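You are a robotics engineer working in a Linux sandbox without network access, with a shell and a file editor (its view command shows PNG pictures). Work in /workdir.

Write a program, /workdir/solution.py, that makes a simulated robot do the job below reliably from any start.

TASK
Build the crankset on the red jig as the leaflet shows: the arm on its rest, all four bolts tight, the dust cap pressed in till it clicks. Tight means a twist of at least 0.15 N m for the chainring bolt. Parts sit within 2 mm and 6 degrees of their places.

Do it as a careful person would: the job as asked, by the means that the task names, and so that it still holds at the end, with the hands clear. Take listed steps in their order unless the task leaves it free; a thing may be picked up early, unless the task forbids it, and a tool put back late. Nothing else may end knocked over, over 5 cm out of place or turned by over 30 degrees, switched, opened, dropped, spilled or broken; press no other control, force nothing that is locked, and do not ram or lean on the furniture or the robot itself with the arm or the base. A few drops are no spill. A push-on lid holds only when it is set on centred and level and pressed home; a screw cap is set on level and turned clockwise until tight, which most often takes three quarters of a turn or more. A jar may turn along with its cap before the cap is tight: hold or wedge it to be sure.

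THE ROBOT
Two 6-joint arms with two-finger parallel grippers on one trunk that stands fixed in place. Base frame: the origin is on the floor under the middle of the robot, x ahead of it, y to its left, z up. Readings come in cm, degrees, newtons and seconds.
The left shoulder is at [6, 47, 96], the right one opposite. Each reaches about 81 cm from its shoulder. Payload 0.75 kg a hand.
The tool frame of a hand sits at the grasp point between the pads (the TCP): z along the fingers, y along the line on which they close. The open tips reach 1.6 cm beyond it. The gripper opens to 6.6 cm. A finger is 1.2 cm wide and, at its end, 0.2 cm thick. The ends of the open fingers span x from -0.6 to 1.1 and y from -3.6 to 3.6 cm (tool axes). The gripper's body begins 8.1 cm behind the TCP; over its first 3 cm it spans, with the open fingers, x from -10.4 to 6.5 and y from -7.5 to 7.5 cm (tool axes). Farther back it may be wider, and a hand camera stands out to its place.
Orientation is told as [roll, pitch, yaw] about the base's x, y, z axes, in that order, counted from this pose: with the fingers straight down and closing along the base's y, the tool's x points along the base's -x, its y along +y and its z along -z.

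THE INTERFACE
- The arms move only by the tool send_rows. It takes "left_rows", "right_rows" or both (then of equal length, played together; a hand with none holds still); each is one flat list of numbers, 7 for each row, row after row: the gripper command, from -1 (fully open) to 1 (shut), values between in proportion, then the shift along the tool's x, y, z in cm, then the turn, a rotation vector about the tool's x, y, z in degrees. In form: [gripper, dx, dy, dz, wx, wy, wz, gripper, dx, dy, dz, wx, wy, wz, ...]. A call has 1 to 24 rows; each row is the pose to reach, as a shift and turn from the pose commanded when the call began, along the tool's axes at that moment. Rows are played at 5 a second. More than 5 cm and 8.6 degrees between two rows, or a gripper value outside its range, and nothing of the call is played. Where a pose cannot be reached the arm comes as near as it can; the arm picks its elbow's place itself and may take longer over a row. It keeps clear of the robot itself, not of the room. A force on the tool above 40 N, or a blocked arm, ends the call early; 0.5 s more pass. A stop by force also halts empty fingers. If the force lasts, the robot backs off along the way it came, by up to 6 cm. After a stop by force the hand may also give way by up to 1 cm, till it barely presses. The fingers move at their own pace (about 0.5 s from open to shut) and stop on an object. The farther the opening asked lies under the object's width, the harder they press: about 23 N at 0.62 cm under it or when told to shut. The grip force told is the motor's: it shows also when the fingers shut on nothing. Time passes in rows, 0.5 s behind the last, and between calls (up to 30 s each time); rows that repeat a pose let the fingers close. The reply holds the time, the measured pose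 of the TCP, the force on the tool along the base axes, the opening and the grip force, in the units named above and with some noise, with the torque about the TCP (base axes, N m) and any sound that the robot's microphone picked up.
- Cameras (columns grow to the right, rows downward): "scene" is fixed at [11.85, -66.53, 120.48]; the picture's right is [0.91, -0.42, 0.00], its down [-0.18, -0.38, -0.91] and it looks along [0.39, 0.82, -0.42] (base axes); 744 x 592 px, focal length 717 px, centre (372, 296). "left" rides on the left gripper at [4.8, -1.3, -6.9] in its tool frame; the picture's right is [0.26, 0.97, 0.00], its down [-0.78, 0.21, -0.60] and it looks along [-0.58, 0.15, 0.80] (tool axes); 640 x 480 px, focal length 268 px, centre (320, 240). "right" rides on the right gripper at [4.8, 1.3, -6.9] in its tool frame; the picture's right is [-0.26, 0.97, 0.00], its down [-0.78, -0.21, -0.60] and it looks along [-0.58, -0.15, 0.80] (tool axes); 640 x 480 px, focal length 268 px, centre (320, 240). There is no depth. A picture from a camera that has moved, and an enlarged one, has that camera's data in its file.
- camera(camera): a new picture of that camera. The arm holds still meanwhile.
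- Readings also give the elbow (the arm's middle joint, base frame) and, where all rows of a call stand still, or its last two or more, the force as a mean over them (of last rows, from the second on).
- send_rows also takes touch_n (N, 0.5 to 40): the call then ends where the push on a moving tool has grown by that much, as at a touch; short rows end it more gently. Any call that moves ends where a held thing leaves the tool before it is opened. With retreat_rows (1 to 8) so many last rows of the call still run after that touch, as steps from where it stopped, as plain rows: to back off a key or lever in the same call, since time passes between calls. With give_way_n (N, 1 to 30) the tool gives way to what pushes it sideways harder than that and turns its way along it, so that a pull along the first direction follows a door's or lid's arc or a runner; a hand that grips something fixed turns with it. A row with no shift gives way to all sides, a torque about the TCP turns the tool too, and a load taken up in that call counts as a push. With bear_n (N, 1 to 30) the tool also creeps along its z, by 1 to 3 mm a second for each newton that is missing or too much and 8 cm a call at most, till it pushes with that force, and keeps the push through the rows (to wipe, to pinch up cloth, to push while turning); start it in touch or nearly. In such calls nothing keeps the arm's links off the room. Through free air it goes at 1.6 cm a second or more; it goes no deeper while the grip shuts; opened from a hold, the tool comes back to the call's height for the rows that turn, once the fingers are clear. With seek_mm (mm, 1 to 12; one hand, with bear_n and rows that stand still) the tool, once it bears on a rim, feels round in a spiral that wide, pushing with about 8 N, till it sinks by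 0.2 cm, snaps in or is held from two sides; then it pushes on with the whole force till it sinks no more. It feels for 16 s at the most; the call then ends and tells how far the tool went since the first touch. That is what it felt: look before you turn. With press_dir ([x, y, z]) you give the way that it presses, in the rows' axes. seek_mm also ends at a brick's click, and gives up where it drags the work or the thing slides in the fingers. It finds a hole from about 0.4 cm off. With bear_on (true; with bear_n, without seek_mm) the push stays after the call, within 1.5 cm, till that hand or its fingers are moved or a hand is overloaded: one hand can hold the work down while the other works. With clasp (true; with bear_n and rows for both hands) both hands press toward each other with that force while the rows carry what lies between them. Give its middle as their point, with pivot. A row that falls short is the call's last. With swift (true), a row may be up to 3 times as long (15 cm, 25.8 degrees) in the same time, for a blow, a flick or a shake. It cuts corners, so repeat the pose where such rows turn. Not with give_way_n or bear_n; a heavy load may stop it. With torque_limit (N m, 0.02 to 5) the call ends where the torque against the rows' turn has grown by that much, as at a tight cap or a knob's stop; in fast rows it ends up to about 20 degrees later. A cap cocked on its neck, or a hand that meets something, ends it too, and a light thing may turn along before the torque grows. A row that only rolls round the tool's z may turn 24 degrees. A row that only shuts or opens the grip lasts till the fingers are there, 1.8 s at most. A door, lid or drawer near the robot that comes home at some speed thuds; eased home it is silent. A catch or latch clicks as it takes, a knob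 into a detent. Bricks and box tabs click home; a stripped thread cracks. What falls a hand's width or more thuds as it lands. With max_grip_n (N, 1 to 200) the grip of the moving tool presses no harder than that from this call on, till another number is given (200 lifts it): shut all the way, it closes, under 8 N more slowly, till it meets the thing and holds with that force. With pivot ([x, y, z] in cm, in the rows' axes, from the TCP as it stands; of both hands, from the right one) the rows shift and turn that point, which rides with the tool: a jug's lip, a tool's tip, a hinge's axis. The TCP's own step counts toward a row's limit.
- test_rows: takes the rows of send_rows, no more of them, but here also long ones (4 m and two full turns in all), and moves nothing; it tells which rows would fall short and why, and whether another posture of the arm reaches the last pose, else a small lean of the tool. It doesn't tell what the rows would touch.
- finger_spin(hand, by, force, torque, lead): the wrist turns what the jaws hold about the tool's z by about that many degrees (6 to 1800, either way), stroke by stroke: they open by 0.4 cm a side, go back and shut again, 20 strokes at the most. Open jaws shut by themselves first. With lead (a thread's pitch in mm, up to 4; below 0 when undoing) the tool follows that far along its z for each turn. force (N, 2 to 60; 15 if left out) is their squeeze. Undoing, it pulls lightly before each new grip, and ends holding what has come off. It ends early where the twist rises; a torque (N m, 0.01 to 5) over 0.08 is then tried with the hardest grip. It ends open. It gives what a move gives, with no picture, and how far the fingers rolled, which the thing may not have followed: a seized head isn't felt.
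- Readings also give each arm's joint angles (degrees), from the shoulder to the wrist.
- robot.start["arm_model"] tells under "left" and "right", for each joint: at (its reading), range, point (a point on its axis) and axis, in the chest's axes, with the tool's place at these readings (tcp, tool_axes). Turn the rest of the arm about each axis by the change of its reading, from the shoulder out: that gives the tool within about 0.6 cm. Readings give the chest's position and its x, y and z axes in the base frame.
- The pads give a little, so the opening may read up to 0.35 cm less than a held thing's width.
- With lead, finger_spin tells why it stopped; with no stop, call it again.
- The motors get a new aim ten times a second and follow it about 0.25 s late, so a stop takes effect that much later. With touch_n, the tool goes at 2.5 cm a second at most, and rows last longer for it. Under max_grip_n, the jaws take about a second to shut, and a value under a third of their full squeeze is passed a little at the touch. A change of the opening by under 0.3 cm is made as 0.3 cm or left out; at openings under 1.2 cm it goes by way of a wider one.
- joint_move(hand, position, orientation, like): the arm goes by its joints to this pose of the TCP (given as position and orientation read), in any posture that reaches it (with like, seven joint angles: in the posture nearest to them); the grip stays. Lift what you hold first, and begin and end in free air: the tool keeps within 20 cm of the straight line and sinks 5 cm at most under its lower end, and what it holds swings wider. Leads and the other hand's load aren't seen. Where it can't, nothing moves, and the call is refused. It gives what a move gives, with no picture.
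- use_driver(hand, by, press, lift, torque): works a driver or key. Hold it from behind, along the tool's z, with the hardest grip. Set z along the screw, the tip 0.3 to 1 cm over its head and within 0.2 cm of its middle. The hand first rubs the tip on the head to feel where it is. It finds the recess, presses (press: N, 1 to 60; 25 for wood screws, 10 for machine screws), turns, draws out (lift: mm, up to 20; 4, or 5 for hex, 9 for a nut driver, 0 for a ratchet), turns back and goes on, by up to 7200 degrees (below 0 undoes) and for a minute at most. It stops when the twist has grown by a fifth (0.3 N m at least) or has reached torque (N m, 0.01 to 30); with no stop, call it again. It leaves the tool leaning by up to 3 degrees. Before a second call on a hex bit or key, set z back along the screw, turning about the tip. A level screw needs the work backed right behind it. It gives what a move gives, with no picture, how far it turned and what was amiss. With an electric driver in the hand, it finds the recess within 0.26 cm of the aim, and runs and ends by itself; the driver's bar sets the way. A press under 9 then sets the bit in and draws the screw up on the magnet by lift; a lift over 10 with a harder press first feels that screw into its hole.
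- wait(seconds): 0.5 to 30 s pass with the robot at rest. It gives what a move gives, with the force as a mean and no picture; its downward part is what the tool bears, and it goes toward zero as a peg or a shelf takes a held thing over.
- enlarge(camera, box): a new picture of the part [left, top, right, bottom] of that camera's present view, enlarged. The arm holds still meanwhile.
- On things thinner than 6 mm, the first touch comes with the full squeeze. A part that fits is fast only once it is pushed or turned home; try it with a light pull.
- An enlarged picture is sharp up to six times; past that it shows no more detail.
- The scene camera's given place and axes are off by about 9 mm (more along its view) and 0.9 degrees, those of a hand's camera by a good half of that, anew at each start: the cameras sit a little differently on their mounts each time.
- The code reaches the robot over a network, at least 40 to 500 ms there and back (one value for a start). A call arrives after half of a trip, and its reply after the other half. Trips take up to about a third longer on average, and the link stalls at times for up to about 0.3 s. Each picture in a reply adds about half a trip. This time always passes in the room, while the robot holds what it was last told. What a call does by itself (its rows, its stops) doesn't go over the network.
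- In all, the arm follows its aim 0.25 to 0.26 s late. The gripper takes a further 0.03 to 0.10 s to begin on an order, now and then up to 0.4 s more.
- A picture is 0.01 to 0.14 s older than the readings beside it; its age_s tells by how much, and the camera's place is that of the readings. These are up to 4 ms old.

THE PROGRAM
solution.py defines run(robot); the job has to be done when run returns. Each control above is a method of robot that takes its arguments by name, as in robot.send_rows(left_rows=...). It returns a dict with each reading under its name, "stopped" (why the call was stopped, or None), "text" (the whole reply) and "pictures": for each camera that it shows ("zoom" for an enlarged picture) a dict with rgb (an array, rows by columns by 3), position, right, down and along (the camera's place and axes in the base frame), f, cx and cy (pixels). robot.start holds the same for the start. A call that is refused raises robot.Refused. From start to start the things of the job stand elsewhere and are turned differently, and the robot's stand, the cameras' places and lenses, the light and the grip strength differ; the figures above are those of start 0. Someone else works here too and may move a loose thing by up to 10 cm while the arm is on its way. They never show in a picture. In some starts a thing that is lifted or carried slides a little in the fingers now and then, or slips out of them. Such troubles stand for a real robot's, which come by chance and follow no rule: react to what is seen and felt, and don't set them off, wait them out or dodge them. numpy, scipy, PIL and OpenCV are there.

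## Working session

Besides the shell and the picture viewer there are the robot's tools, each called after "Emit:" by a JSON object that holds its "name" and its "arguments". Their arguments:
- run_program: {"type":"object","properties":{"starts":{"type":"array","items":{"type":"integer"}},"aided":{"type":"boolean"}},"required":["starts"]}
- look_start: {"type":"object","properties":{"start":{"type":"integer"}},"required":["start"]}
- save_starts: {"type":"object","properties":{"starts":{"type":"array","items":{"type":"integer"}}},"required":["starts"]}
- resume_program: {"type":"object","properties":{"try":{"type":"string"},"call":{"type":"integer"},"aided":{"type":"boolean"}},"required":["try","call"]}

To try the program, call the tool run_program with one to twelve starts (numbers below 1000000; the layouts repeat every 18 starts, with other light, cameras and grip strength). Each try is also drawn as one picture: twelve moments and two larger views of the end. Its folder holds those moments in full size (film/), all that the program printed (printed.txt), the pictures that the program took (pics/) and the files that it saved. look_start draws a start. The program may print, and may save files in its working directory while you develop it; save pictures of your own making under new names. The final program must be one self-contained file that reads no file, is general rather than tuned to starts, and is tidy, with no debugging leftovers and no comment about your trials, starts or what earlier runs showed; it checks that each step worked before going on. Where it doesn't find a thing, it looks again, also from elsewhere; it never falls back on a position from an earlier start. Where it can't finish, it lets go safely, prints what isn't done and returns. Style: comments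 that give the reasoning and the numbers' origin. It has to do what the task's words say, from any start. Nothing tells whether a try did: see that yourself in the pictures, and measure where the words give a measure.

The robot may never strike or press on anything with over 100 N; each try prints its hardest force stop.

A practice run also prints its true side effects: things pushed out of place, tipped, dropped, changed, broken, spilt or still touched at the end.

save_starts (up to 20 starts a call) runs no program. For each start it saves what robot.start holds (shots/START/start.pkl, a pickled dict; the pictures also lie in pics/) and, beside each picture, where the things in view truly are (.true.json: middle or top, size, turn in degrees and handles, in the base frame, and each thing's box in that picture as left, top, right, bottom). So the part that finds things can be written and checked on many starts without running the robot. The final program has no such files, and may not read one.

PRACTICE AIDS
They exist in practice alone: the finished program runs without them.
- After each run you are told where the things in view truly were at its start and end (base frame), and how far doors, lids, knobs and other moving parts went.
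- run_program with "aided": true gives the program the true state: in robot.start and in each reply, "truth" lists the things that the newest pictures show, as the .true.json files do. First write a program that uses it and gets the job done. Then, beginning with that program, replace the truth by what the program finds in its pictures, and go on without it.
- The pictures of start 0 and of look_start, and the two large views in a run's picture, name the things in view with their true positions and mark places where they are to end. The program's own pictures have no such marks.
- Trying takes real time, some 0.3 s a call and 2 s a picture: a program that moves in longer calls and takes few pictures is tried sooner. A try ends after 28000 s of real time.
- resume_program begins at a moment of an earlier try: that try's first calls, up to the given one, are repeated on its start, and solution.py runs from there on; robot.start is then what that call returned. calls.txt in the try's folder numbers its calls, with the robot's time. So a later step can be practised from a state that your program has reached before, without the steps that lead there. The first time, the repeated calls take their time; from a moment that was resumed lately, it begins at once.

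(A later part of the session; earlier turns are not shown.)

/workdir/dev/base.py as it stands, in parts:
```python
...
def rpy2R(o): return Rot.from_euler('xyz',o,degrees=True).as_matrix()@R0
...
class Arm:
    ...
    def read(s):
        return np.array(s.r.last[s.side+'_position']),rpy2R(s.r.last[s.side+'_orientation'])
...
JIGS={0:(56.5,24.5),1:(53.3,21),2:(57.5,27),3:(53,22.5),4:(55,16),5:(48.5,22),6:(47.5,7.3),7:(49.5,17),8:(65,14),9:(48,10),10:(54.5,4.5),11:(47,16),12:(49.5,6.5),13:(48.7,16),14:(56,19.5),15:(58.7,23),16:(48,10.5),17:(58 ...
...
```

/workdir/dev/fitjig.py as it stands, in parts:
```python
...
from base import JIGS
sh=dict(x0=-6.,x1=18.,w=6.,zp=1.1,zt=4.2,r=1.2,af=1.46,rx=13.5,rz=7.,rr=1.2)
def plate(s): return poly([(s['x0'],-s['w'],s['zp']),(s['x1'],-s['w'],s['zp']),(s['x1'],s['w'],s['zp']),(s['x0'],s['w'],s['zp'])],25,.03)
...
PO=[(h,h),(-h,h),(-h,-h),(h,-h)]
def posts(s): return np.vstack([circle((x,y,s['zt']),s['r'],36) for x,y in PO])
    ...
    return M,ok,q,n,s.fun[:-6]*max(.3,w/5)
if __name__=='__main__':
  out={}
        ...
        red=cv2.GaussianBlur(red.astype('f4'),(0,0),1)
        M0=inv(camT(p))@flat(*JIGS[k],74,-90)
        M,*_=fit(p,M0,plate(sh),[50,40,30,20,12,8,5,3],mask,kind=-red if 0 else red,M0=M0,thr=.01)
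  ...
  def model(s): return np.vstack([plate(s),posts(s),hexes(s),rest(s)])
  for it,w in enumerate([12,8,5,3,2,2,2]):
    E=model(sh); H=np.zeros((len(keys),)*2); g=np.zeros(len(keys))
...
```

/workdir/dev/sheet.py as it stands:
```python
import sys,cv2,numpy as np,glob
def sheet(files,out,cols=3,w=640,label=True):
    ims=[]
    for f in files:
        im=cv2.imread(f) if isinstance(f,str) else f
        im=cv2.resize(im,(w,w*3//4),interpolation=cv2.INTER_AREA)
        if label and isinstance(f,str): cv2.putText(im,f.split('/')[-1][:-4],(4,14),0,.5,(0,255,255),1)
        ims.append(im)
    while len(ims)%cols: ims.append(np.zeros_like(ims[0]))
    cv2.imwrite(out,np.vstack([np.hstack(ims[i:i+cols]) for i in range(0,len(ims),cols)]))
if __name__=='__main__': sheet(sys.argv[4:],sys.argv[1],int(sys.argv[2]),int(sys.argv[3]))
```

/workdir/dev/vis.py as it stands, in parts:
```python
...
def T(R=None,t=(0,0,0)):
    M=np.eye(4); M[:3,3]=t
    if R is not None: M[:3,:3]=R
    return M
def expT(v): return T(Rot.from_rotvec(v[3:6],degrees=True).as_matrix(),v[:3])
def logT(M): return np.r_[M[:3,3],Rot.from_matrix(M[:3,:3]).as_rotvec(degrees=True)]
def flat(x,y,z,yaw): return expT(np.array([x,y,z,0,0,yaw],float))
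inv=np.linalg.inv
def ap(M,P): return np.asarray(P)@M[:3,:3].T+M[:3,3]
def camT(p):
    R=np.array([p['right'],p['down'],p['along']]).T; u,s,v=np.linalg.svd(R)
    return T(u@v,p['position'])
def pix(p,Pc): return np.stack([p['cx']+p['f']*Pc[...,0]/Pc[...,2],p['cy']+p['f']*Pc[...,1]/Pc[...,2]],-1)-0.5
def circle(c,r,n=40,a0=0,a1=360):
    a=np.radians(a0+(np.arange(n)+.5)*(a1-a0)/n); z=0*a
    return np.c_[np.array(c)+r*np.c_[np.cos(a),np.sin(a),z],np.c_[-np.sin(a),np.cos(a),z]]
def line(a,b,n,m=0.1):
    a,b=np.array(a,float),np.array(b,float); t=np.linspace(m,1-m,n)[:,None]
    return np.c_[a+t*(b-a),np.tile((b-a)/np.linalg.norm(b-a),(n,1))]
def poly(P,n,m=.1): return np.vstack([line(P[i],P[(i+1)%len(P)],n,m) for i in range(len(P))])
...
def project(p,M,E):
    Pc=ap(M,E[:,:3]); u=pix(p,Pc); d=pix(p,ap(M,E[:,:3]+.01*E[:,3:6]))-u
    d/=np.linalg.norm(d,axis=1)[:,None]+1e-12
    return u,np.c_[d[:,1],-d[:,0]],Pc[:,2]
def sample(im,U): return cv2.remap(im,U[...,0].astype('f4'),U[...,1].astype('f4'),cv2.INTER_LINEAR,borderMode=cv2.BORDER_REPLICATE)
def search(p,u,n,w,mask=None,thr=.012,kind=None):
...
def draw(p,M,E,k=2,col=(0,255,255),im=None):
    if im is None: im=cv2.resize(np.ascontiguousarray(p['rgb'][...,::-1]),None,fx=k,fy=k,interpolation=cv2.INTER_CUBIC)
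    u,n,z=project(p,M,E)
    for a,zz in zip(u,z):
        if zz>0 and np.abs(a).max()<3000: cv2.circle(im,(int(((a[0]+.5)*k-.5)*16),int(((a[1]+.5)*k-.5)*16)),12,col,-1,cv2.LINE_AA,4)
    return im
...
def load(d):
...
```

View /tmp/a.png

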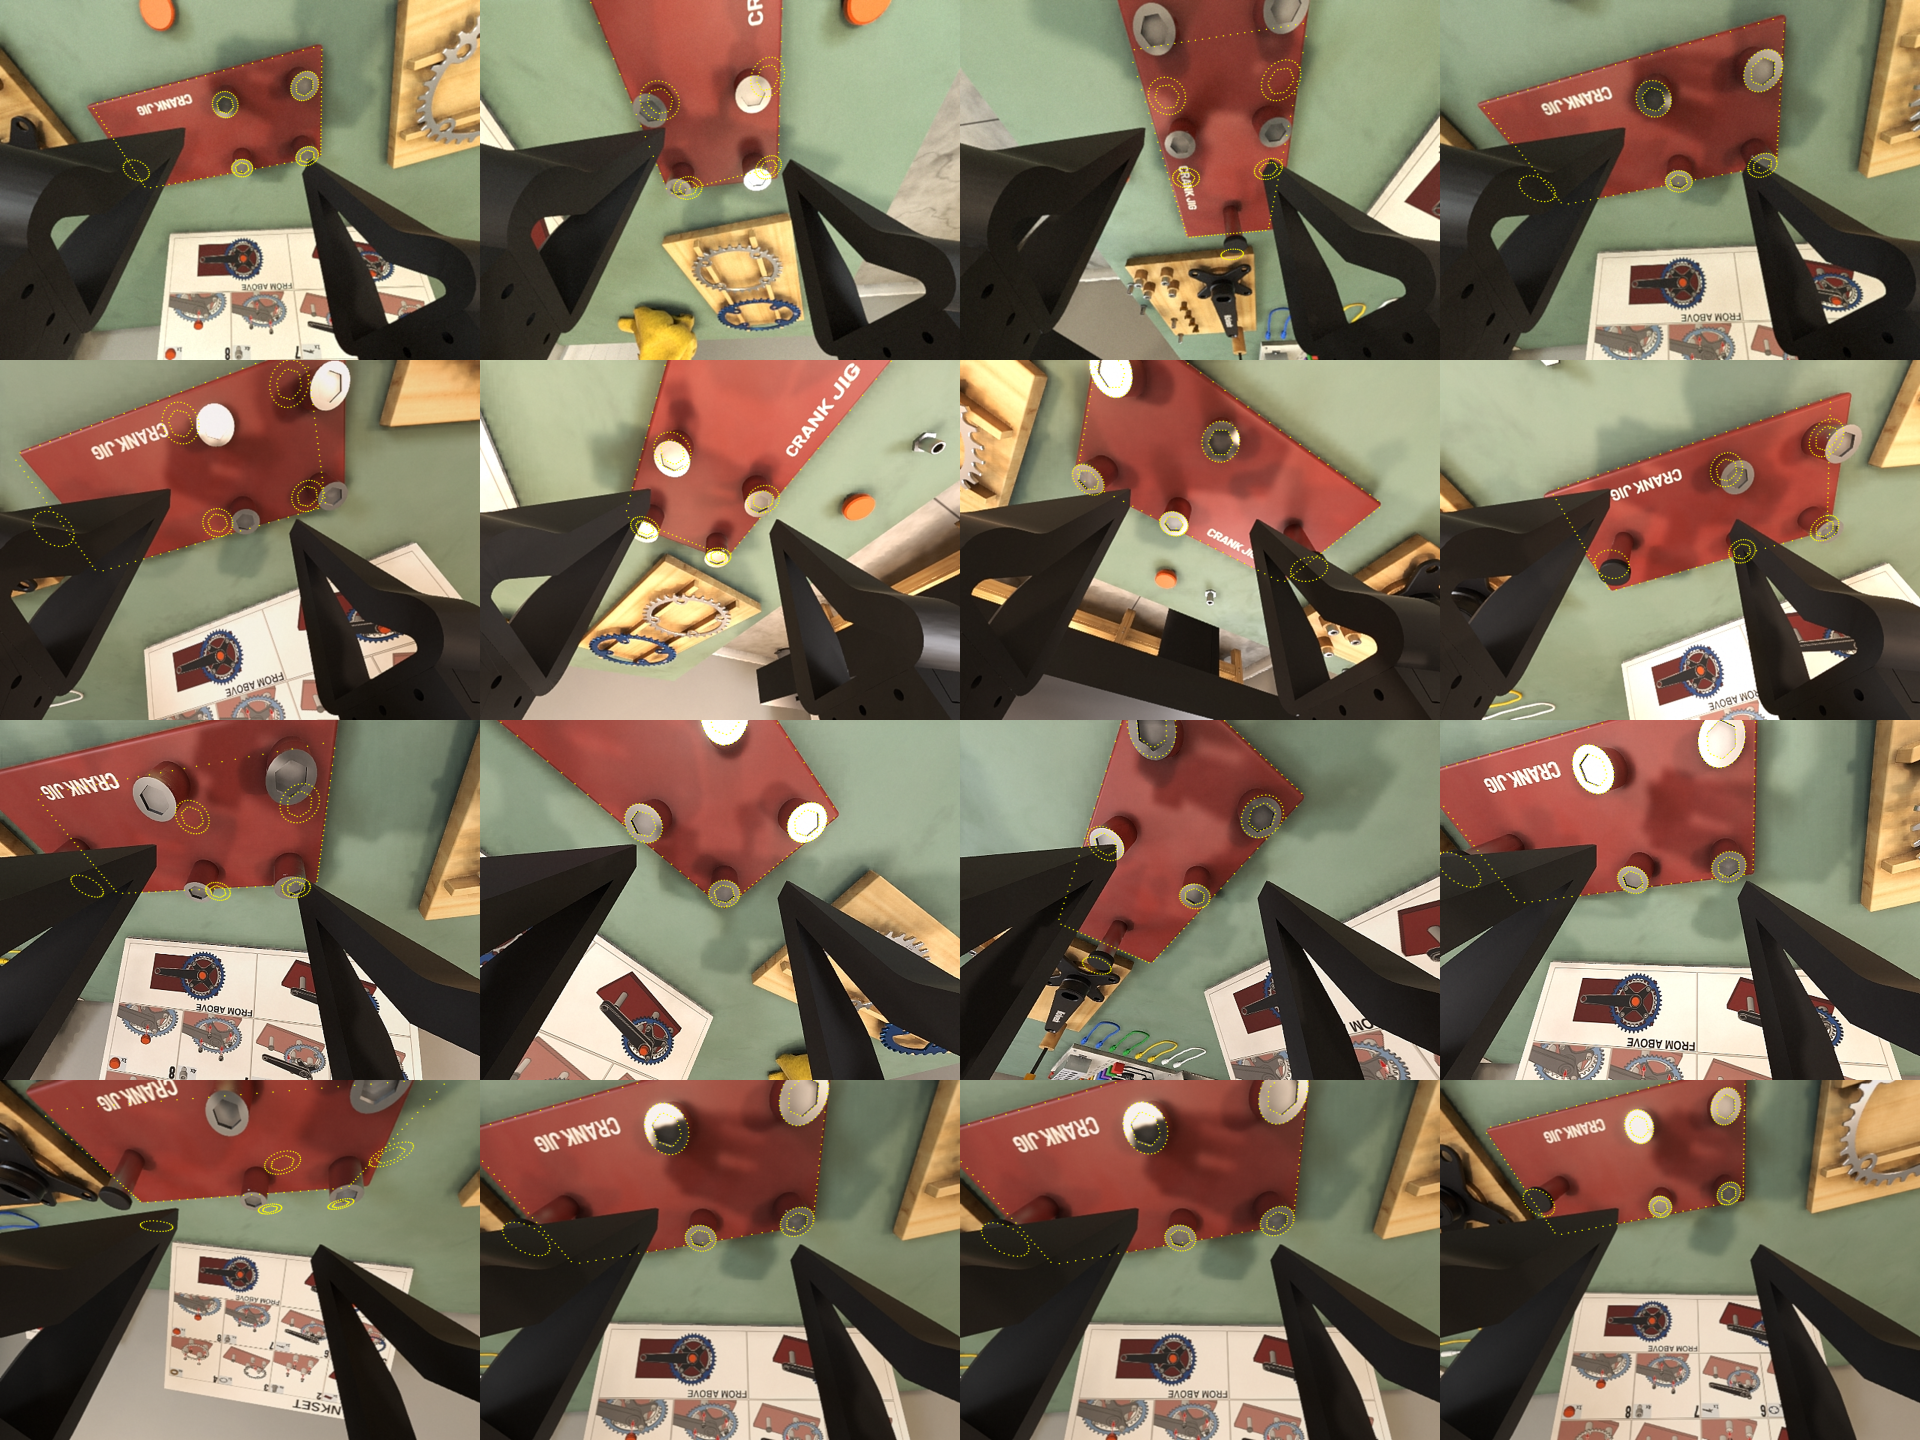

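Emit:
{"name": "save_starts", "arguments": {"starts": [18,19,20,21,22,23,24,25,26,27,28,29,30,31,32,33,34,35]}}

```text
shots/18: start.pkl, pics/000_scene.true.json, pics/000_right.true.json, pics/000_left.true.json
shots/19: start.pkl, pics/000_scene.true.json, pics/000_right.true.json, pics/000_left.true.json
shots/20: start.pkl, pics/000_scene.true.json, pics/000_right.true.json, pics/000_left.true.json
shots/21: start.pkl, pics/000_scene.true.json, pics/000_right.true.json, pics/000_left.true.json
shots/22: start.pkl, pics/000_scene.true.json, pics/000_right.true.json, pics/000_left.true.json
shots/23: start.pkl, pics/000_scene.true.json, pics/000_right.true.json, pics/000_left.true.json
shots/24: start.pkl, pics/000_scene.true.json, pics/000_right.true.json, pics/000_left.true.json
shots/25: start.pkl, pics/000_scene.true.json, pics/000_right.true.json, pics/000_left.true.json
shots/26: start.pkl, pics/000_scene.true.json, pics/000_right.true.json, pics/000_left.true.json
shots/27: start.pkl, pics/000_scene.true.json, pics/000_right.true.json, pics/000_left.true.json
shots/28: start.pkl, pics/000_scene.true.json, pics/000_right.true.json, pics/000_left.true.json
shots/29: start.pkl, pics/000_scene.true.json, pics/000_right.true.json, pics/000_left.true.json
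shots/30: start.pkl, pics/000_scene.true.json, pics/000_right.true.json, pics/000_left.true.json
shots/31: start.pkl, pics/000_scene.true.json, pics/000_right.true.json, pics/000_left.true.json
shots/32: start.pkl, pics/000_scene.true.json, pics/000_right.true.json, pics/000_left.true.json
shots/33: start.pkl, pics/000_scene.true.json, pics/000_right.true.json, pics/000_left.true.json
shots/34: start.pkl, pics/000_scene.true.json, pics/000_right.true.json, pics/000_left.true.json
shots/35: start.pkl, pics/000_scene.true.json, pics/000_right.true.json, pics/000_left.true.json
```

```bash
cd /workdir; python3 - <<'EOF'
import sys; sys.path.insert(0,'dev')
from vis import *
from base import rpy2R
from sheet import sheet
ims=[]
for s in range(36):
    st=pickle.load(open(f'shots/{s}/start.pkl','rb')); o=f'{s:2d} '
    for side in('left','right'):
        p=st['pictures'][side]
        X=inv(T(rpy2R(st[side+'_orientation']),st[side+'_position']))@camT(p)
        o+=f"{X[:3,3].round(1)} along {X[:3,2].round(2)} r {X[:3,0].round(2)} | " if side=='left' else f"{X[:3,3].round(1)} {p['f']} {p['rgb'].shape[:2]}"
    print(o, np.round(st['pictures']['scene']['position']))
    if s<24: ims.append(st['pictures']['right']['rgb'][...,::-1].copy())
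sheet(ims,'/tmp/a.png',6,320)
EOF
```

```text
 0 [ 4.7 -1.3 -6.9] along [-0.58  0.15  0.8 ] r [ 0.25  0.97 -0.  ] | [ 4.8  1.2 -7. ] 267.7 (480, 640) [ 12. -67. 120.]
 1 [ 4.8 -1.2 -6.9] along [-0.58  0.15  0.8 ] r [ 0.26  0.97 -0.  ] | [ 4.8  1.3 -7. ] 267.7 (480, 640) [-11.  10. 217.]
 2 [ 4.7 -1.2 -6.9] along [-0.58  0.15  0.8 ] r [0.25 0.97 0.  ] | [ 4.8  1.2 -7. ] 267.7 (480, 640) [-23. -44. 110.]
 3 [ 4.7 -1.3 -6.8] along [-0.58  0.15  0.8 ] r [0.26 0.97 0.  ] | [ 4.8  1.2 -7. ] 267.7 (480, 640) [  4. -69. 116.]
 4 [ 4.8 -1.3 -6.9] along [-0.58  0.15  0.8 ] r [ 0.26  0.97 -0.  ] | [ 4.8  1.3 -7. ] 267.7 (480, 640) [ -5. -87. 112.]
 5 [ 4.8 -1.2 -6.9] along [-0.58  0.15  0.8 ] r [ 0.26  0.97 -0.  ] | [ 4.8  1.3 -7. ] 267.7 (480, 640) [ 29. -83. 116.]
 6 [ 4.8 -1.2 -6.9] along [-0.58  0.15  0.8 ] r [0.26 0.97 0.  ] | [ 4.7  1.2 -7. ] 267.7 (480, 640) [ 17.  20. 192.]
 7 [ 4.8 -1.3 -6.9] along [-0.58  0.15  0.8 ] r [0.26 0.97 0.  ] | [ 4.8  1.2 -7. ] 267.7 (480, 640) [-23. -31. 157.]
 8 [ 4.8 -1.3 -6.9] along [-0.58  0.15  0.8 ] r [ 0.26  0.97 -0.  ] | [ 4.8  1.3 -7. ] 267.7 (480, 640) [  -2. -112.  115.]
 9 [ 4.8 -1.3 -6.9] along [-0.58  0.15  0.8 ] r [0.26 0.97 0.  ] | [ 4.8  1.2 -7. ] 267.7 (480, 640) [  2. -83. 109.]
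10 [ 4.8 -1.2 -6.9] along [-0.58  0.15  0.8 ] r [0.25 0.97 0.  ] | [ 4.8  1.3 -7. ] 267.7 (480, 640) [ 26. -88. 112.]
11 [ 4.8 -1.3 -6.9] along [-0.58  0.15  0.8 ] r [ 0.25  0.97 -0.  ] | [ 4.8  1.2 -7. ] 267.7 (480, 640) [ 11.  30. 187.]
12 [ 4.8 -1.2 -6.8] along [-0.58  0.15  0.8 ] r [0.25 0.97 0.  ] | [ 4.7  1.3 -7. ] 267.7 (480, 640) [  12. -100.  115.]
13 [ 4.8 -1.3 -6.9] along [-0.58  0.15  0.8 ] r [0.25 0.97 0.  ] | [ 4.8  1.2 -7. ] 267.7 (480, 640) [  7.  18. 186.]
14 [ 4.8 -1.2 -6.9] along [-0.58  0.15  0.8 ] r [0.25 0.97 0.  ] | [ 4.8  1.3 -7. ] 267.7 (480, 640) [ 17. -81. 111.]
15 [ 4.8 -1.2 -6.9] along [-0.58  0.15  0.8 ] r [0.26 0.97 0.  ] | [ 4.7  1.3 -7. ] 267.7 (480, 640) [ 26.  18. 190.]
16 [ 4.8 -1.2 -6.8] along [-0.58  0.15  0.8 ] r [0.26 0.97 0.  ] | [ 4.8  1.3 -7. ] 267.7 (480, 640) [-12.  30. 218.]
17 [ 4.8 -1.3 -6.9] along [-0.58  0.15  0.8 ] r [0.26 0.97 0.  ] | [ 4.8  1.3 -7. ] 267.7 (480, 640) [ 17. -78. 115.]
18 [ 4.8 -1.2 -6.9] along [-0.58  0.15  0.8 ] r [ 0.26  0.97 -0.  ] | [ 4.7  1.2 -7. ] 267.7 (480, 640) [-12. -24. 157.]
19 [ 4.8 -1.3 -6.9] along [-0.58  0.15  0.8 ] r [ 0.26  0.97 -0.  ] | [ 4.8  1.2 -7. ] 267.7 (480, 640) [ 17. -79. 117.]
20 [ 4.7 -1.2 -6.9] along [-0.58  0.15  0.8 ] r [0.26 0.97 0.  ] | [ 4.8  1.3 -7. ] 267.7 (480, 640) [-10. -28. 154.]
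21 [ 4.7 -1.3 -6.9] along [-0.58  0.15  0.8 ] r [ 0.26  0.97 -0.  ] | [ 4.8  1.2 -7. ] 267.7 (480, 640) [ 21. -73. 124.]
22 [ 4.8 -1.3 -6.9] along [-0.58  0.15  0.8 ] r [ 0.26  0.97 -0.  ] | [ 4.8  1.3 -7. ] 267.7 (480, 640) [ 29. -96. 119.]
23 [ 4.8 -1.2 -6.9] along [-0.58  0.15  0.8 ] r [ 0.26  0.97 -0.  ] | [ 4.8  1.3 -7. ] 267.7 (480, 640) [ 23. -83. 111.]
24 [ 4.8 -1.2 -6.9] along [-0.58  0.15  0.8 ] r [0.25 0.97 0.  ] | [ 4.8  1.3 -7. ] 267.7 (480, 640) [ 14. -96. 121.]
25 [ 4.8 -1.3 -6.9] along [-0.58  0.15  0.8 ] r [0.26 0.97 0.  ] | [ 4.8  1.2 -7. ] 267.7 (480, 640) [ -1. -30. 173.]
26 [ 4.8 -1.3 -6.9] along [-0.58  0.15  0.8 ] r [0.26 0.97 0.  ] | [ 4.8  1.3 -7. ] 267.7 (480, 640) [ 33. -87. 114.]
27 [ 4.8 -1.3 -6.8] along [-0.58  0.15  0.8 ] r [ 0.25  0.97 -0.  ] | [ 4.8  1.3 -7. ] 267.7 (480, 640) [-23. -47. 149.]
28 [ 4.8 -1.2 -6.9] along [-0.58  0.15  0.8 ] r [0.26 0.97 0.  ] | [ 4.8  1.3 -7. ] 267.7 (480, 640) [  7. -83. 107.]
29 [ 4.8 -1.2 -6.9] along [-0.58  0.15  0.8 ] r [0.26 0.97 0.  ] | [ 4.8  1.3 -7. ] 267.7 (480, 640) [ 10.  22. 188.]
30 [ 4.8 -1.3 -6.9] along [-0.58  0.15  0.8 ] r [ 0.25  0.97 -0.  ] | [ 4.8  1.3 -7. ] 267.7 (480, 640) [  17. -100.  121.]
31 [ 4.8 -1.2 -6.9] along [-0.58  0.15  0.8 ] r [ 0.26  0.97 -0.  ] | [ 4.8  1.3 -7. ] 267.7 (480, 640) [  3.   9. 221.]
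32 [ 4.8 -1.3 -6.9] along [-0.58  0.15  0.8 ] r [0.25 0.97 0.  ] | [ 4.8  1.3 -7. ] 267.7 (480, 640) [ 33. -83. 119.]
33 [ 4.8 -1.3 -6.9] along [-0.58  0.15  0.8 ] r [0.26 0.97 0.  ] | [ 4.8  1.3 -7. ] 267.7 (480, 640) [-30. -38. 114.]
34 [ 4.8 -1.3 -6.9] along [-0.58  0.15  0.8 ] r [0.26 0.97 0.  ] | [ 4.8  1.3 -7. ] 267.7 (480, 640) [ 17.   2. 192.]
35 [ 4.8 -1.3 -6.8] along [-0.58  0.15  0.8 ] r [ 0.26  0.97 -0.  ] | [ 4.9  1.3 -7. ] 267.7 (480, 640) [ 41. -80. 127.]
```

View /tmp/a.png

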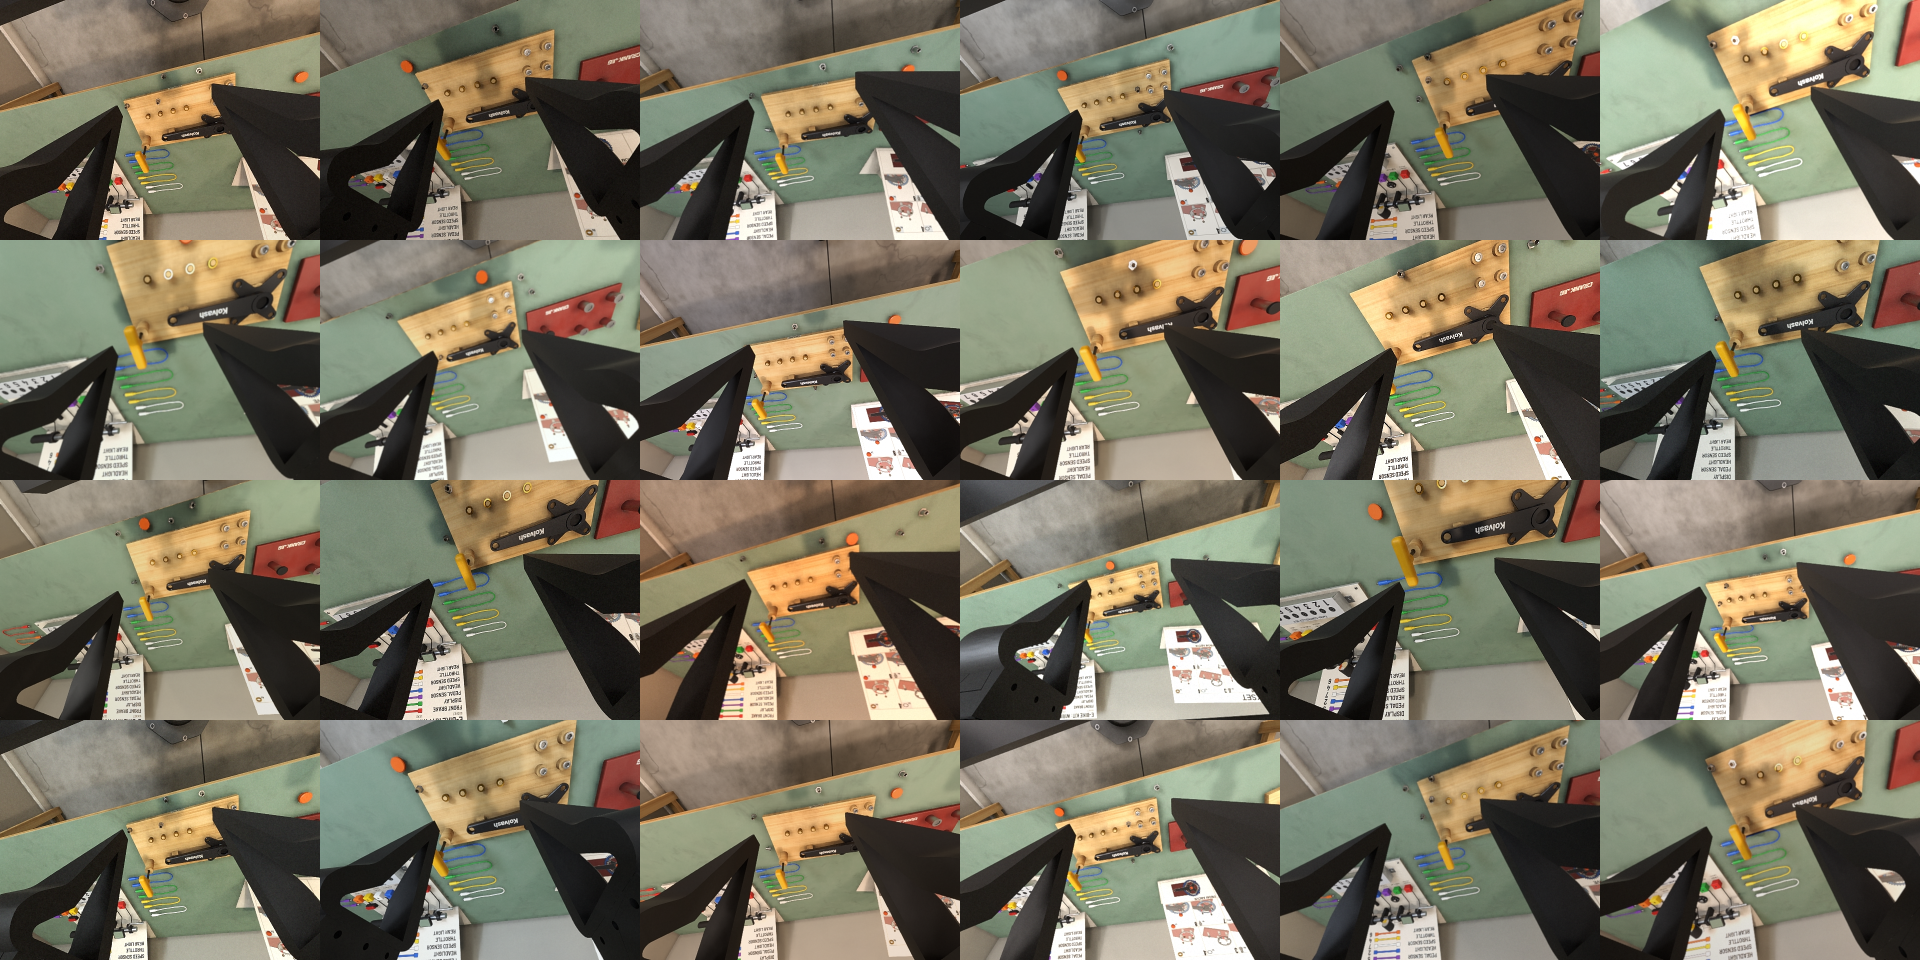

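```bash
cd /workdir; cat >> dev/vis.py <<'EOF'
def fit(p,M,E,ws,mask,kind=None,M0=None,prior=(3,3,1.5,5,5,5),thr=.012):
    M0=M if M0 is None else M0
    for w in ws:
        u,n,z=project(p,M,E); q,ok,b=search(p,u,n,w,mask,thr,kind); ok&=z>1
        def res(v):
            Mv=M@expT(v)
            r=((pix(p,ap(Mv,E[ok,:3]))-q[ok])*n[ok]).sum(1)
            return np.r_[r/max(.3,w/5),logT(inv(M0)@Mv)/prior]
        s=least_squares(res,np.zeros(6),loss='cauchy'); M=M@expT(s.x)
    return M,ok,q,n,s.fun[:-6]*max(.3,w/5)
def expTs(V):
    M=np.tile(np.eye(4),(len(V),1,1)); M[:,:3,:3]=Rot.from_rotvec(V[:,3:6],degrees=True).as_matrix(); M[:,:3,3]=V[:,:3]; return M
def look(p,im,Ms,P):
    Pc=np.einsum('nij,kj->nki',Ms[:,:3,:3],P)+Ms[:,None,:3,3]
    Pc[...,2]=np.maximum(Pc[...,2],.3); U=pix(p,Pc).astype('f4')
    return cv2.remap(im,U[...,0],U[...,1],cv2.INTER_LINEAR,borderMode=cv2.BORDER_CONSTANT,borderValue=0)
def cem(score,sig,n=1500,it=8,keep=40,seed=0):
    rng=np.random.default_rng(seed); sig=np.array(sig,float)
    V=rng.normal(size=(n*2,len(sig)))*sig
    for i in range(it):
        s=score(V,i/(it-1)); top=V[np.argsort(-s)[:keep]]
        C=np.cov(top.T)*.5+np.diag(sig**2)*1e-4
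        V=np.vstack([top,top[rng.integers(keep,size=n)]+rng.multivariate_normal(0*sig,C,n)])
    s=score(V,1.); return V[np.argmax(s)],s.max()
EOF
cat > dev/fitfing.py <<'EOF'
import sys; sys.path.insert(0,'dev')
from vis import *
from base import rpy2R
from sheet import sheet
sh=dict(xa=.6,xb=-.6,za=1.6,zb=1.6,xc=-1.2,ya=.2,xa2=.6,xd=1.6,yd=1.4,yc=0.,y0=0.)
def fing(s,w):
    out=[]
    for sg in(1,-1):
        y=w/2+s['y0']
        A=(s['xa'],sg*y,s['za']);B=(s['xb'],sg*y,s['zb']);C=(s['xc'],sg*(y+s['yc']),-4.5);A2=(s['xa2'],sg*(y+s['ya']),1.6);D=(s['xd'],sg*(y+s['yd']),-2.5)
        for a,b,n in((A,B,8),(B,C,20),(D,A2,20)):
            e=line(a,b,n,.1 if n==8 else .03); e[:,3:]*=sg*SG; out.append(e)
    return np.vstack(out)
SG=1
def mount(side):
    sg=1 if side=='right' else -1
    c=np.array([4.8,1.28*sg,-6.92]); a=np.array([-.58,-.153*sg,.80]); a/=np.linalg.norm(a); r=np.array([-.257*sg,.966,0]); r-=a*(r@a); r/=np.linalg.norm(r)
    return T(np.c_[r,np.cross(a,r),a],c)
V=[]
for s in range(36):
    st=pickle.load(open(f'shots/{s}/start.pkl','rb'))
    for side in('left','right'):
        p=st['pictures'][side]; V.append([(s,side),p,6.6,None])
V+=[[(0,'right'),p,p['read']['right_width'],None] for p in load('runs/004_start0')[-4:-1]]
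X={}
for v in V:
    key,p,w,_=v
    g=cv2.GaussianBlur(np.sqrt(p['rgb'].max(2).astype('f4')/255),(0,0),.7)
    v[3]=g
    if key in X: continue
    t=np.median(g[380:,:])*1.0
    dark=np.clip((np.percentile(g,15)*1.55-g)*15,-1,1).astype('f4')
    M0=inv(mount(key[1])); E=fing(sh,w); u,n,z=project(p,M0,E)
    maps=[cv2.GaussianBlur(dark,(0,0),b) for b in(10,5,2)]
    def score(Vs,t):
        Ms=M0@expTs(Vs); Pc=np.einsum('nij,kj->nki',Ms[:,:3,:3],E[:,:3])+Ms[:,None,:3,3]; U=pix(p,Pc)
        k=min(2,int(t*3)); d=(10,6,3)[k]
        return (sample(maps[k],U-n*d)-sample(maps[k],U+n*d)).mean(1)
    b,sc=cem(score,[.45,.45,.45,.2,.2,.2],600,7)
    X[key]=M0@expT(b)
    if key[0]==0: print(b.round(2),sc)
keys=[k for k in sh if k not in('za','y0','xa2')]
for it,ww in enumerate([10,8,5,3,3,2,2,2,2,2]):
    H=np.eye(len(keys))*1e-1; gg=np.zeros(len(keys)); blocks={}
    for key,p,w,g in V:
        M=X[key]; E=fing(sh,w); u,n,z=project(p,M,E); q,ok,b=search(p,u,n,ww,None,.02,g)
        f=lambda M,E:((pix(p,ap(M,E[ok,:3]))-q[ok])*n[ok]).sum(1)/max(.3,ww/5)
        r=f(M,E); W=np.sqrt(1/(1+r**2))
        Jp=np.array([(f(M@expT(np.eye(6)[i]*1e-3),E)-r)/1e-3 for i in range(6)]).T
        Js=np.array([(f(M,fing({**sh,kk:sh[kk]+1e-3},w))-r)/1e-3 for kk in keys]).T
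        blocks.setdefault(key,[]).append(np.c_[Jp,Js,r]*W[:,None])
    st={}
    for key,b in blocks.items():
        pr=np.array([.35,.35,.35,.35,.35,.35]); e=lambda M:logT(inv(M)@inv(mount(key[1])).dot(np.eye(4)) if 0 else M@mount(key[1]))/pr
        r=e(X[key]); Jp=np.array([(e(X[key]@expT(np.eye(6)[i]*1e-3))-r)/1e-3 for i in range(6)]).T
        B=np.vstack(b+[np.c_[Jp,np.zeros((6,len(keys))),r]]); K=np.linalg.lstsq(B[:,:6],B[:,6:],rcond=None)[0]; Z=B[:,6:]-B[:,:6]@K
        H+=Z[:,:-1].T@Z[:,:-1]; gg+=Z[:,:-1].T@Z[:,-1]; st[key]=K
    d=-np.linalg.solve(H,gg)
    for kk,x in zip(keys,d): sh[kk]+=x
    for key,K in st.items(): X[key]=X[key]@expT(-K@np.r_[d,1])
print({a:round(float(b),3) for a,b in sh.items()})
Er=np.array([np.r_[inv(X[k])[:3,3]-mount(k[1])[:3,3],logT(X[k]@mount(k[1]))[3:]] for k in X]); print(Er.mean(0).round(3),Er.std(0).round(3),np.abs(Er).max(0).round(2))
print('rms',np.round([np.median(np.abs(b[0][:,-1])) for b in blocks.values()],2)[:30])
pickle.dump(X,open('dev/mounts.pkl','wb'))
sheet([draw(p,X[key],fing(sh,w),1.5) for key,p,w,g in V[3:66:7]+V[-3:]],'/tmp/a.png',4,480)
EOF
python3 dev/fitfing.py
```

```text
[1.6  0.35 1.6  0.54 0.66 0.67] 0.37154046
[ 2.02 -2.2  -0.55 -0.8  -1.47  0.75] 0.42384282
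{'xa': -22.759, 'xb': -0.877, 'za': 1.6, 'zb': 1.314, 'xc': -0.208, 'ya': -1.613, 'xa2': 0.6, 'xd': 1.626, 'yd': -0.417, 'yc': -0.741, 'y0': 0.0}
[-0.297 -0.034 -0.029  0.008  0.042 -0.024] [1.025 1.508 0.653 0.393 0.34  0.275] [2.33 4.95 2.19 1.74 1.29 1.13]
rms [0.31 0.85 0.42 0.74 0.81 0.63 0.56 0.44 0.33 0.82 0.79 0.34 0.84 0.49
 0.82 0.49 0.86 0.49 0.72 0.65 0.48 0.48 0.77 0.82 0.78 0.82 0.82 0.92
 0.89 0.75]
```

View /tmp/a.png

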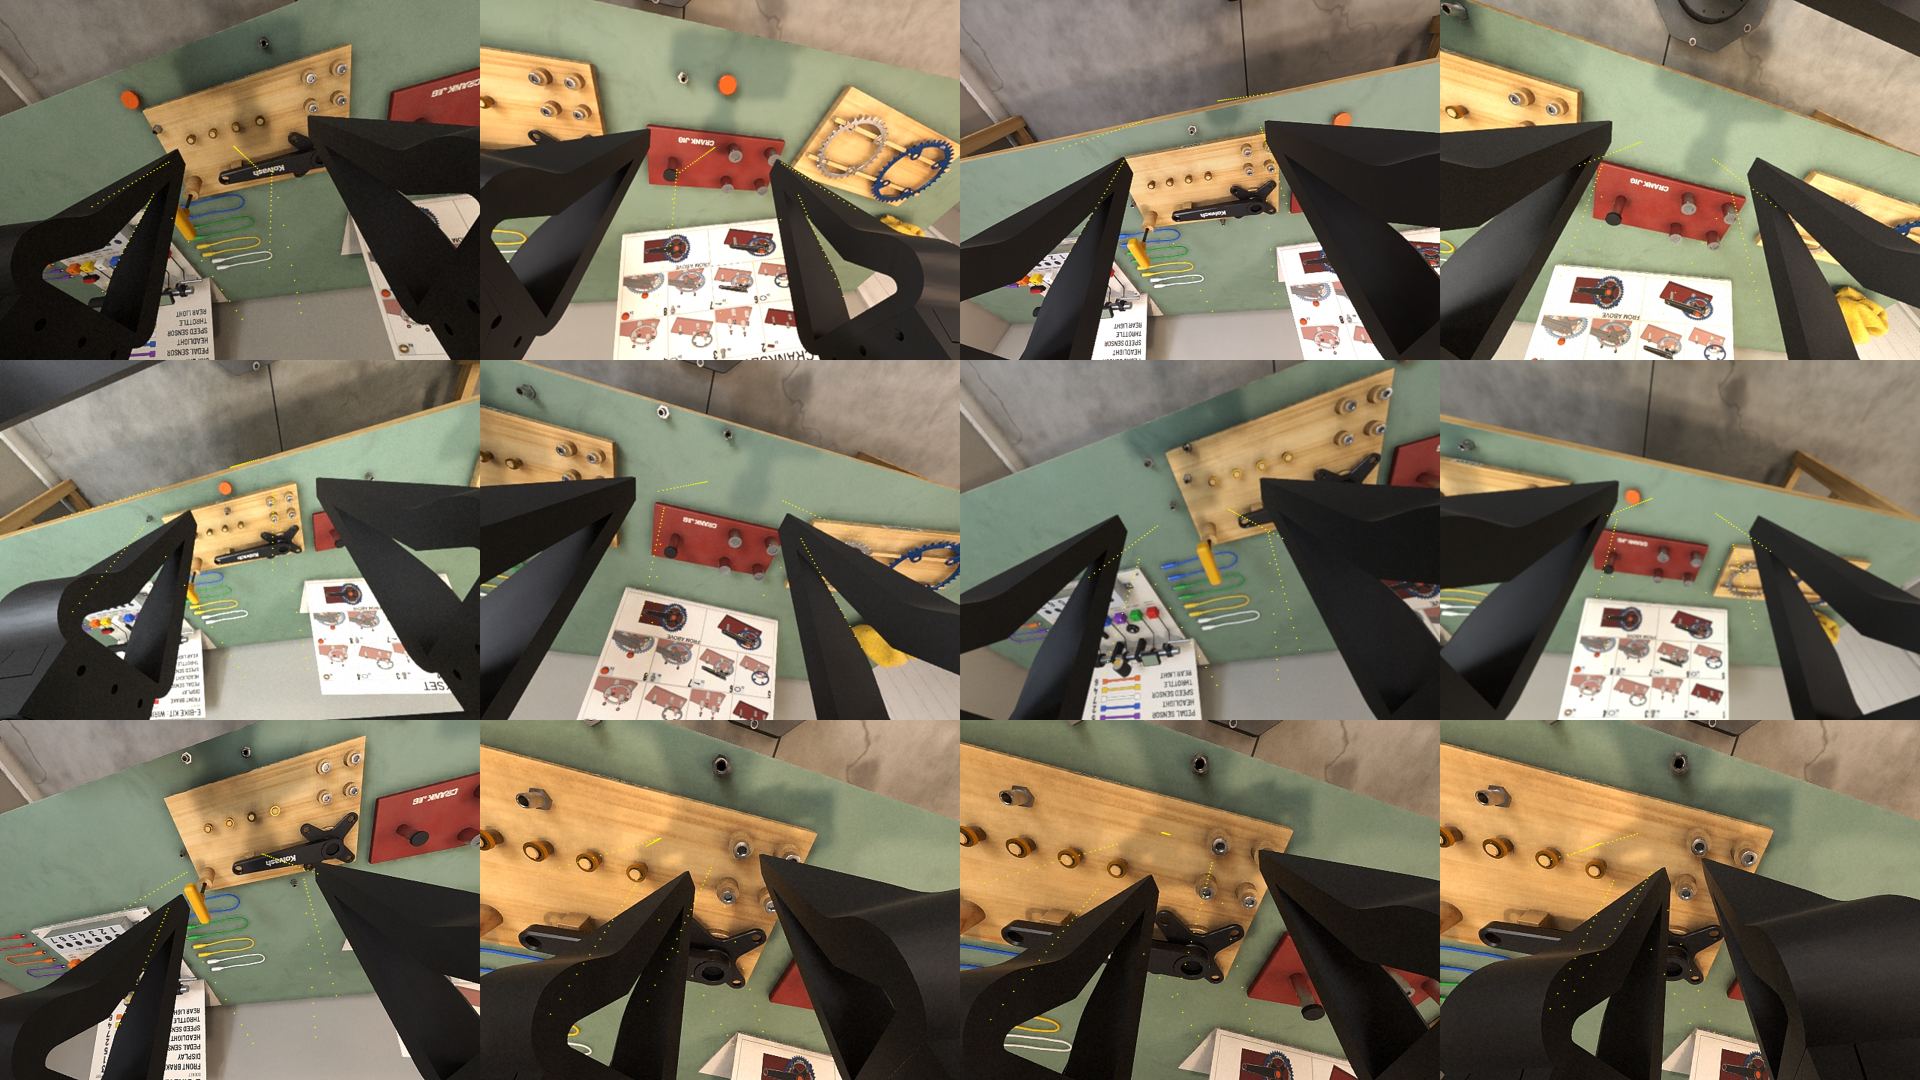

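```bash
cd /workdir; sed -i "s/^SG=1/SG=-1/; s/if k not in('za','y0','xa2')/if k not in('za','y0','xa2','xa')/" dev/fitfing.py; python3 dev/fitfing.py
```

```text
[-0.19  0.35  0.66 -0.86 -0.04 -0.18] 1.4871553
[ 0.15  0.37 -0.12  0.64  0.58  1.05] 1.4717774
{'xa': 0.6, 'xb': -0.362, 'za': 1.6, 'zb': 1.599, 'xc': -2.505, 'ya': 0.257, 'xa2': 0.6, 'xd': 1.471, 'yd': 1.971, 'yc': 0.594, 'y0': 0.0}
[-0.207 -0.004  0.034  0.05  -0.042 -0.059] [0.423 0.343 0.505 0.305 0.303 0.312] [1.14 0.78 1.07 0.88 0.76 0.82]
rms [0.18 0.28 0.18 0.15 0.12 0.21 0.21 0.13 0.18 0.16 0.17 0.22 0.21 0.23
 0.18 0.29 0.15 0.18 0.26 0.11 0.19 0.16 0.15 0.18 0.15 0.16 0.18 0.22
 0.19 0.15]
```

View /tmp/a.png

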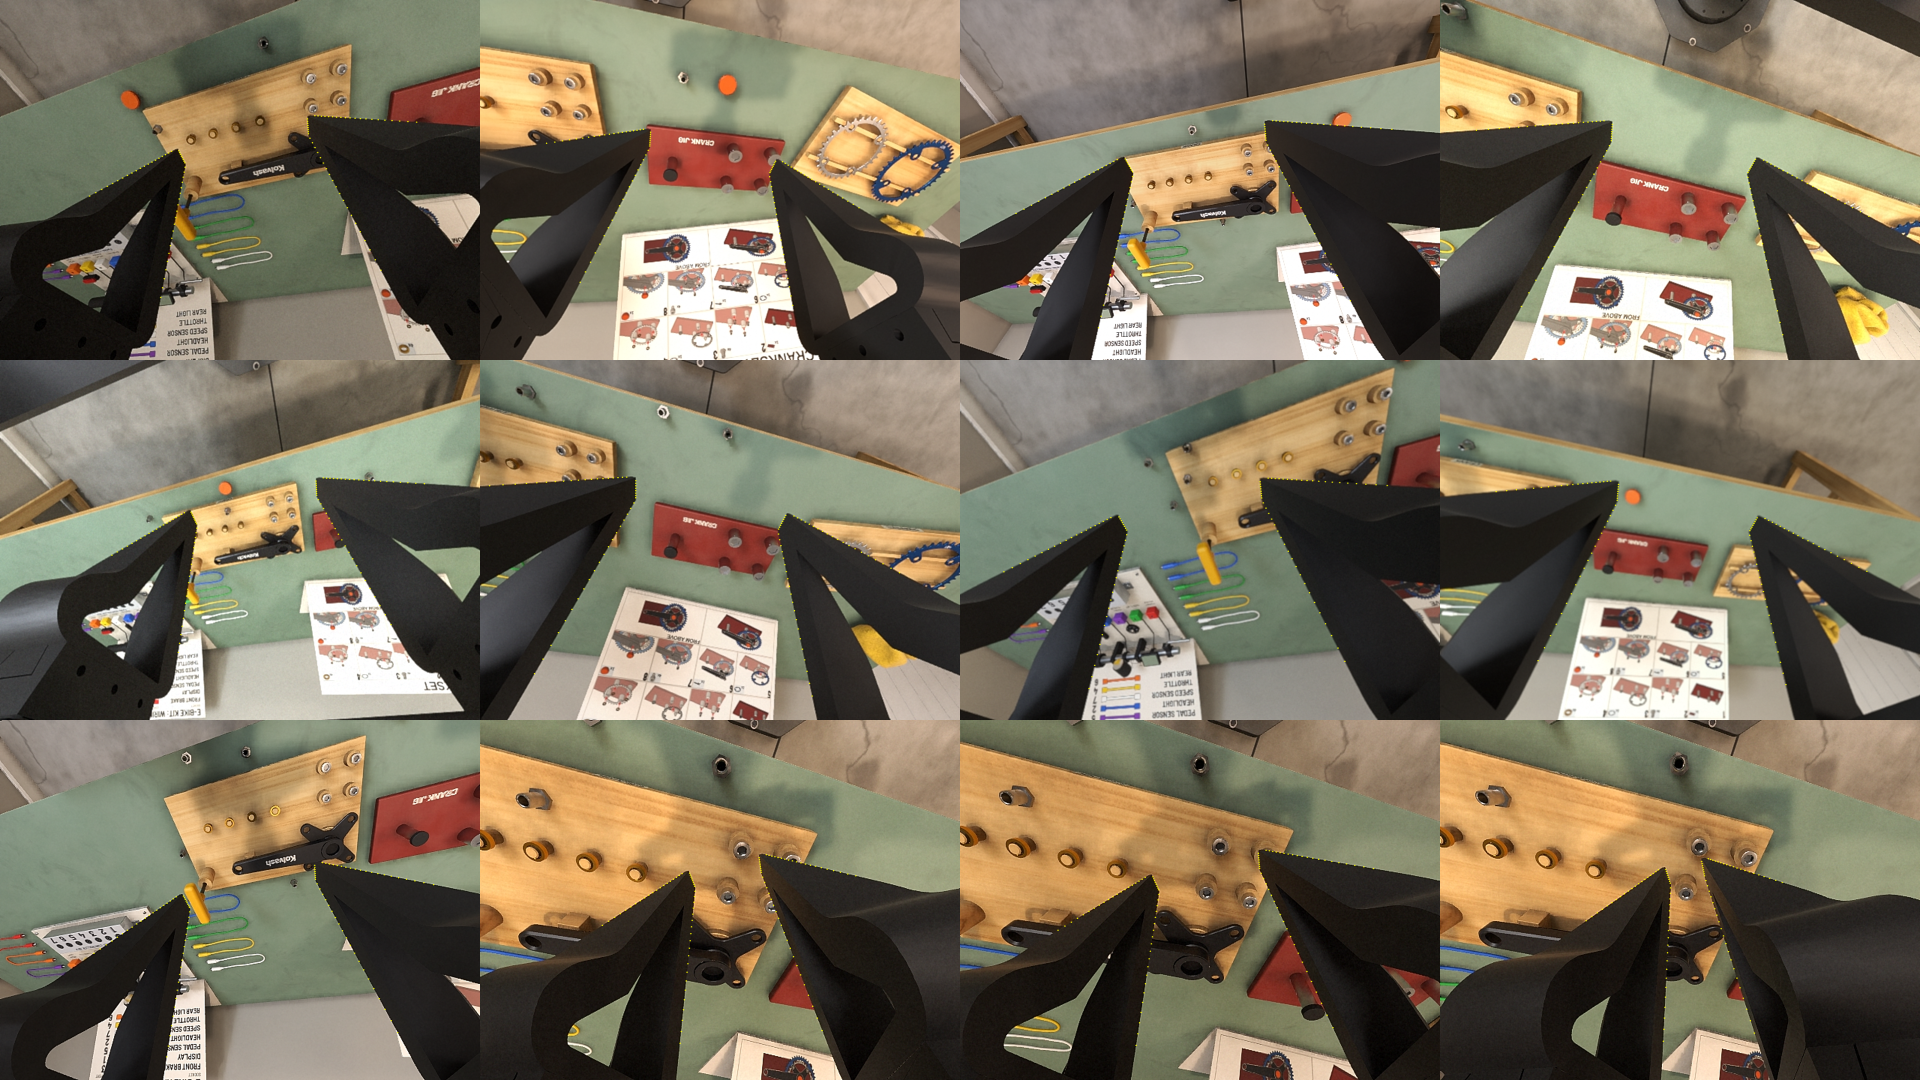

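```bash
cd /workdir; sed -i "s/^sh=dict.*/sh=dict(xa=.78,xb=-.16,za=1.6,zb=1.6,xc=-2.3,ya=.25,xa2=.8,xd=1.67,yd=1.97,yc=.59,y0=0.)/; s/if k not in('za','y0','xa2','xa')/if k not in('za','y0','xa')/" dev/fitfing.py; python3 dev/fitfing.py | head -2
python3 - <<'EOF'
import re
s=open('dev/fitjig.py').read()
a=s.index("def fit(p,M"); b=s.index("if __name__")
s=s[:a]+s[b:]
s=s.replace("sh=dict(x0=-6.,x1=18.,w=6.,zp=1.1,zt=4.2,r=1.2,af=1.46,rx=13.5,rz=7.,rr=1.2)","sh=dict(x0=-6.05,x1=18.8,w=6.1,zp=1.15,zt=4.2,r=1.2,af=1.44,rx=14,rz=6.7,rr=1.2)\nX=pickle.load(open('dev/mounts.pkl','rb'))\nfrom base import rpy2R")
a=s.index("        M0=inv(camT(p))"); b=s.index("        V.append")
s=s[:a]+'''        Tt=T(rpy2R(p['read']['left_orientation']),p['read']['left_position'])
        Xm=X[(k,'left')]; J=flat(*JIGS[k],74,-90)
        R=np.clip(red*14-1,-1,1)*(1-mask); maps=[cv2.GaussianBlur(R,(0,0),b) for b in(8,4,2)]
        def rect(m): return poly([(sh['x0']-m,-6-m,1.1),(sh['x1']+m,-6-m,1.1),(sh['x1']+m,6+m,1.1),(sh['x0']-m,6+m,1.1)],12,.03)[:,:3]
        tops=np.vstack([circle((x,y,4.2),.8,8) for x,y in PO])[:,:3]
        def poses(Vs): return Xm@expTs(Vs*[0,0,0,1,1,1])@inv(Tt)@J@expTs(Vs*[1,1,1,0,0,0])
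        def score(Vs,t):
            i=min(2,int(t*3)); m=maps[i]; Ms=poses(Vs); d=(.8,.5,.3)[i]
            return (look(p,m,Ms,rect(-d))-look(p,m,Ms,rect(d))).mean(1)-look(p,m,Ms,tops).mean(1)*1.2-.002*((Vs/[1.5,1.5,.7,3,3,3])**2).sum(1)
        b,sc=cem(score,[1.5,1.5,.7,2.5,2.5,2.5],1500,9)
        M0=poses(b[None])[0]
        M,ok,q,n,r=fit(p,M0,np.vstack([plate(sh),posts(sh)]),[8,6,4,3,2],mask,M0=M0)
'''+s[b:]
s=s.replace("[12,8,5,3,2,2,2]","[5,3,2,2,2,2,2,2,2,2]").replace("print({a:","if it>7: print({a:")
open('dev/fitjig.py','w').write(s)
EOF
time python3 dev/fitjig.py
```

```text
[-0.43  0.45  0.71 -0.02  0.58  0.24] 1.6835564
[-0.09  0.32 -0.16 -0.19  0.15  0.62] 1.5731896
{'x0': -6.171, 'x1': 18.954, 'w': 6.166, 'zp': 1.168, 'zt': 4.2, 'r': 1.211, 'af': 1.437, 'rx': 14.511, 'rz': 6.285, 'rr': 1.19}
{'x0': -6.176, 'x1': 18.958, 'w': 6.169, 'zp': 1.16, 'zt': 4.2, 'r': 1.211, 'af': 1.438, 'rx': 14.512, 'rz': 6.282, 'rr': 1.19}
real	0m39.216s
user	0m39.074s
sys	0m0.379s
```

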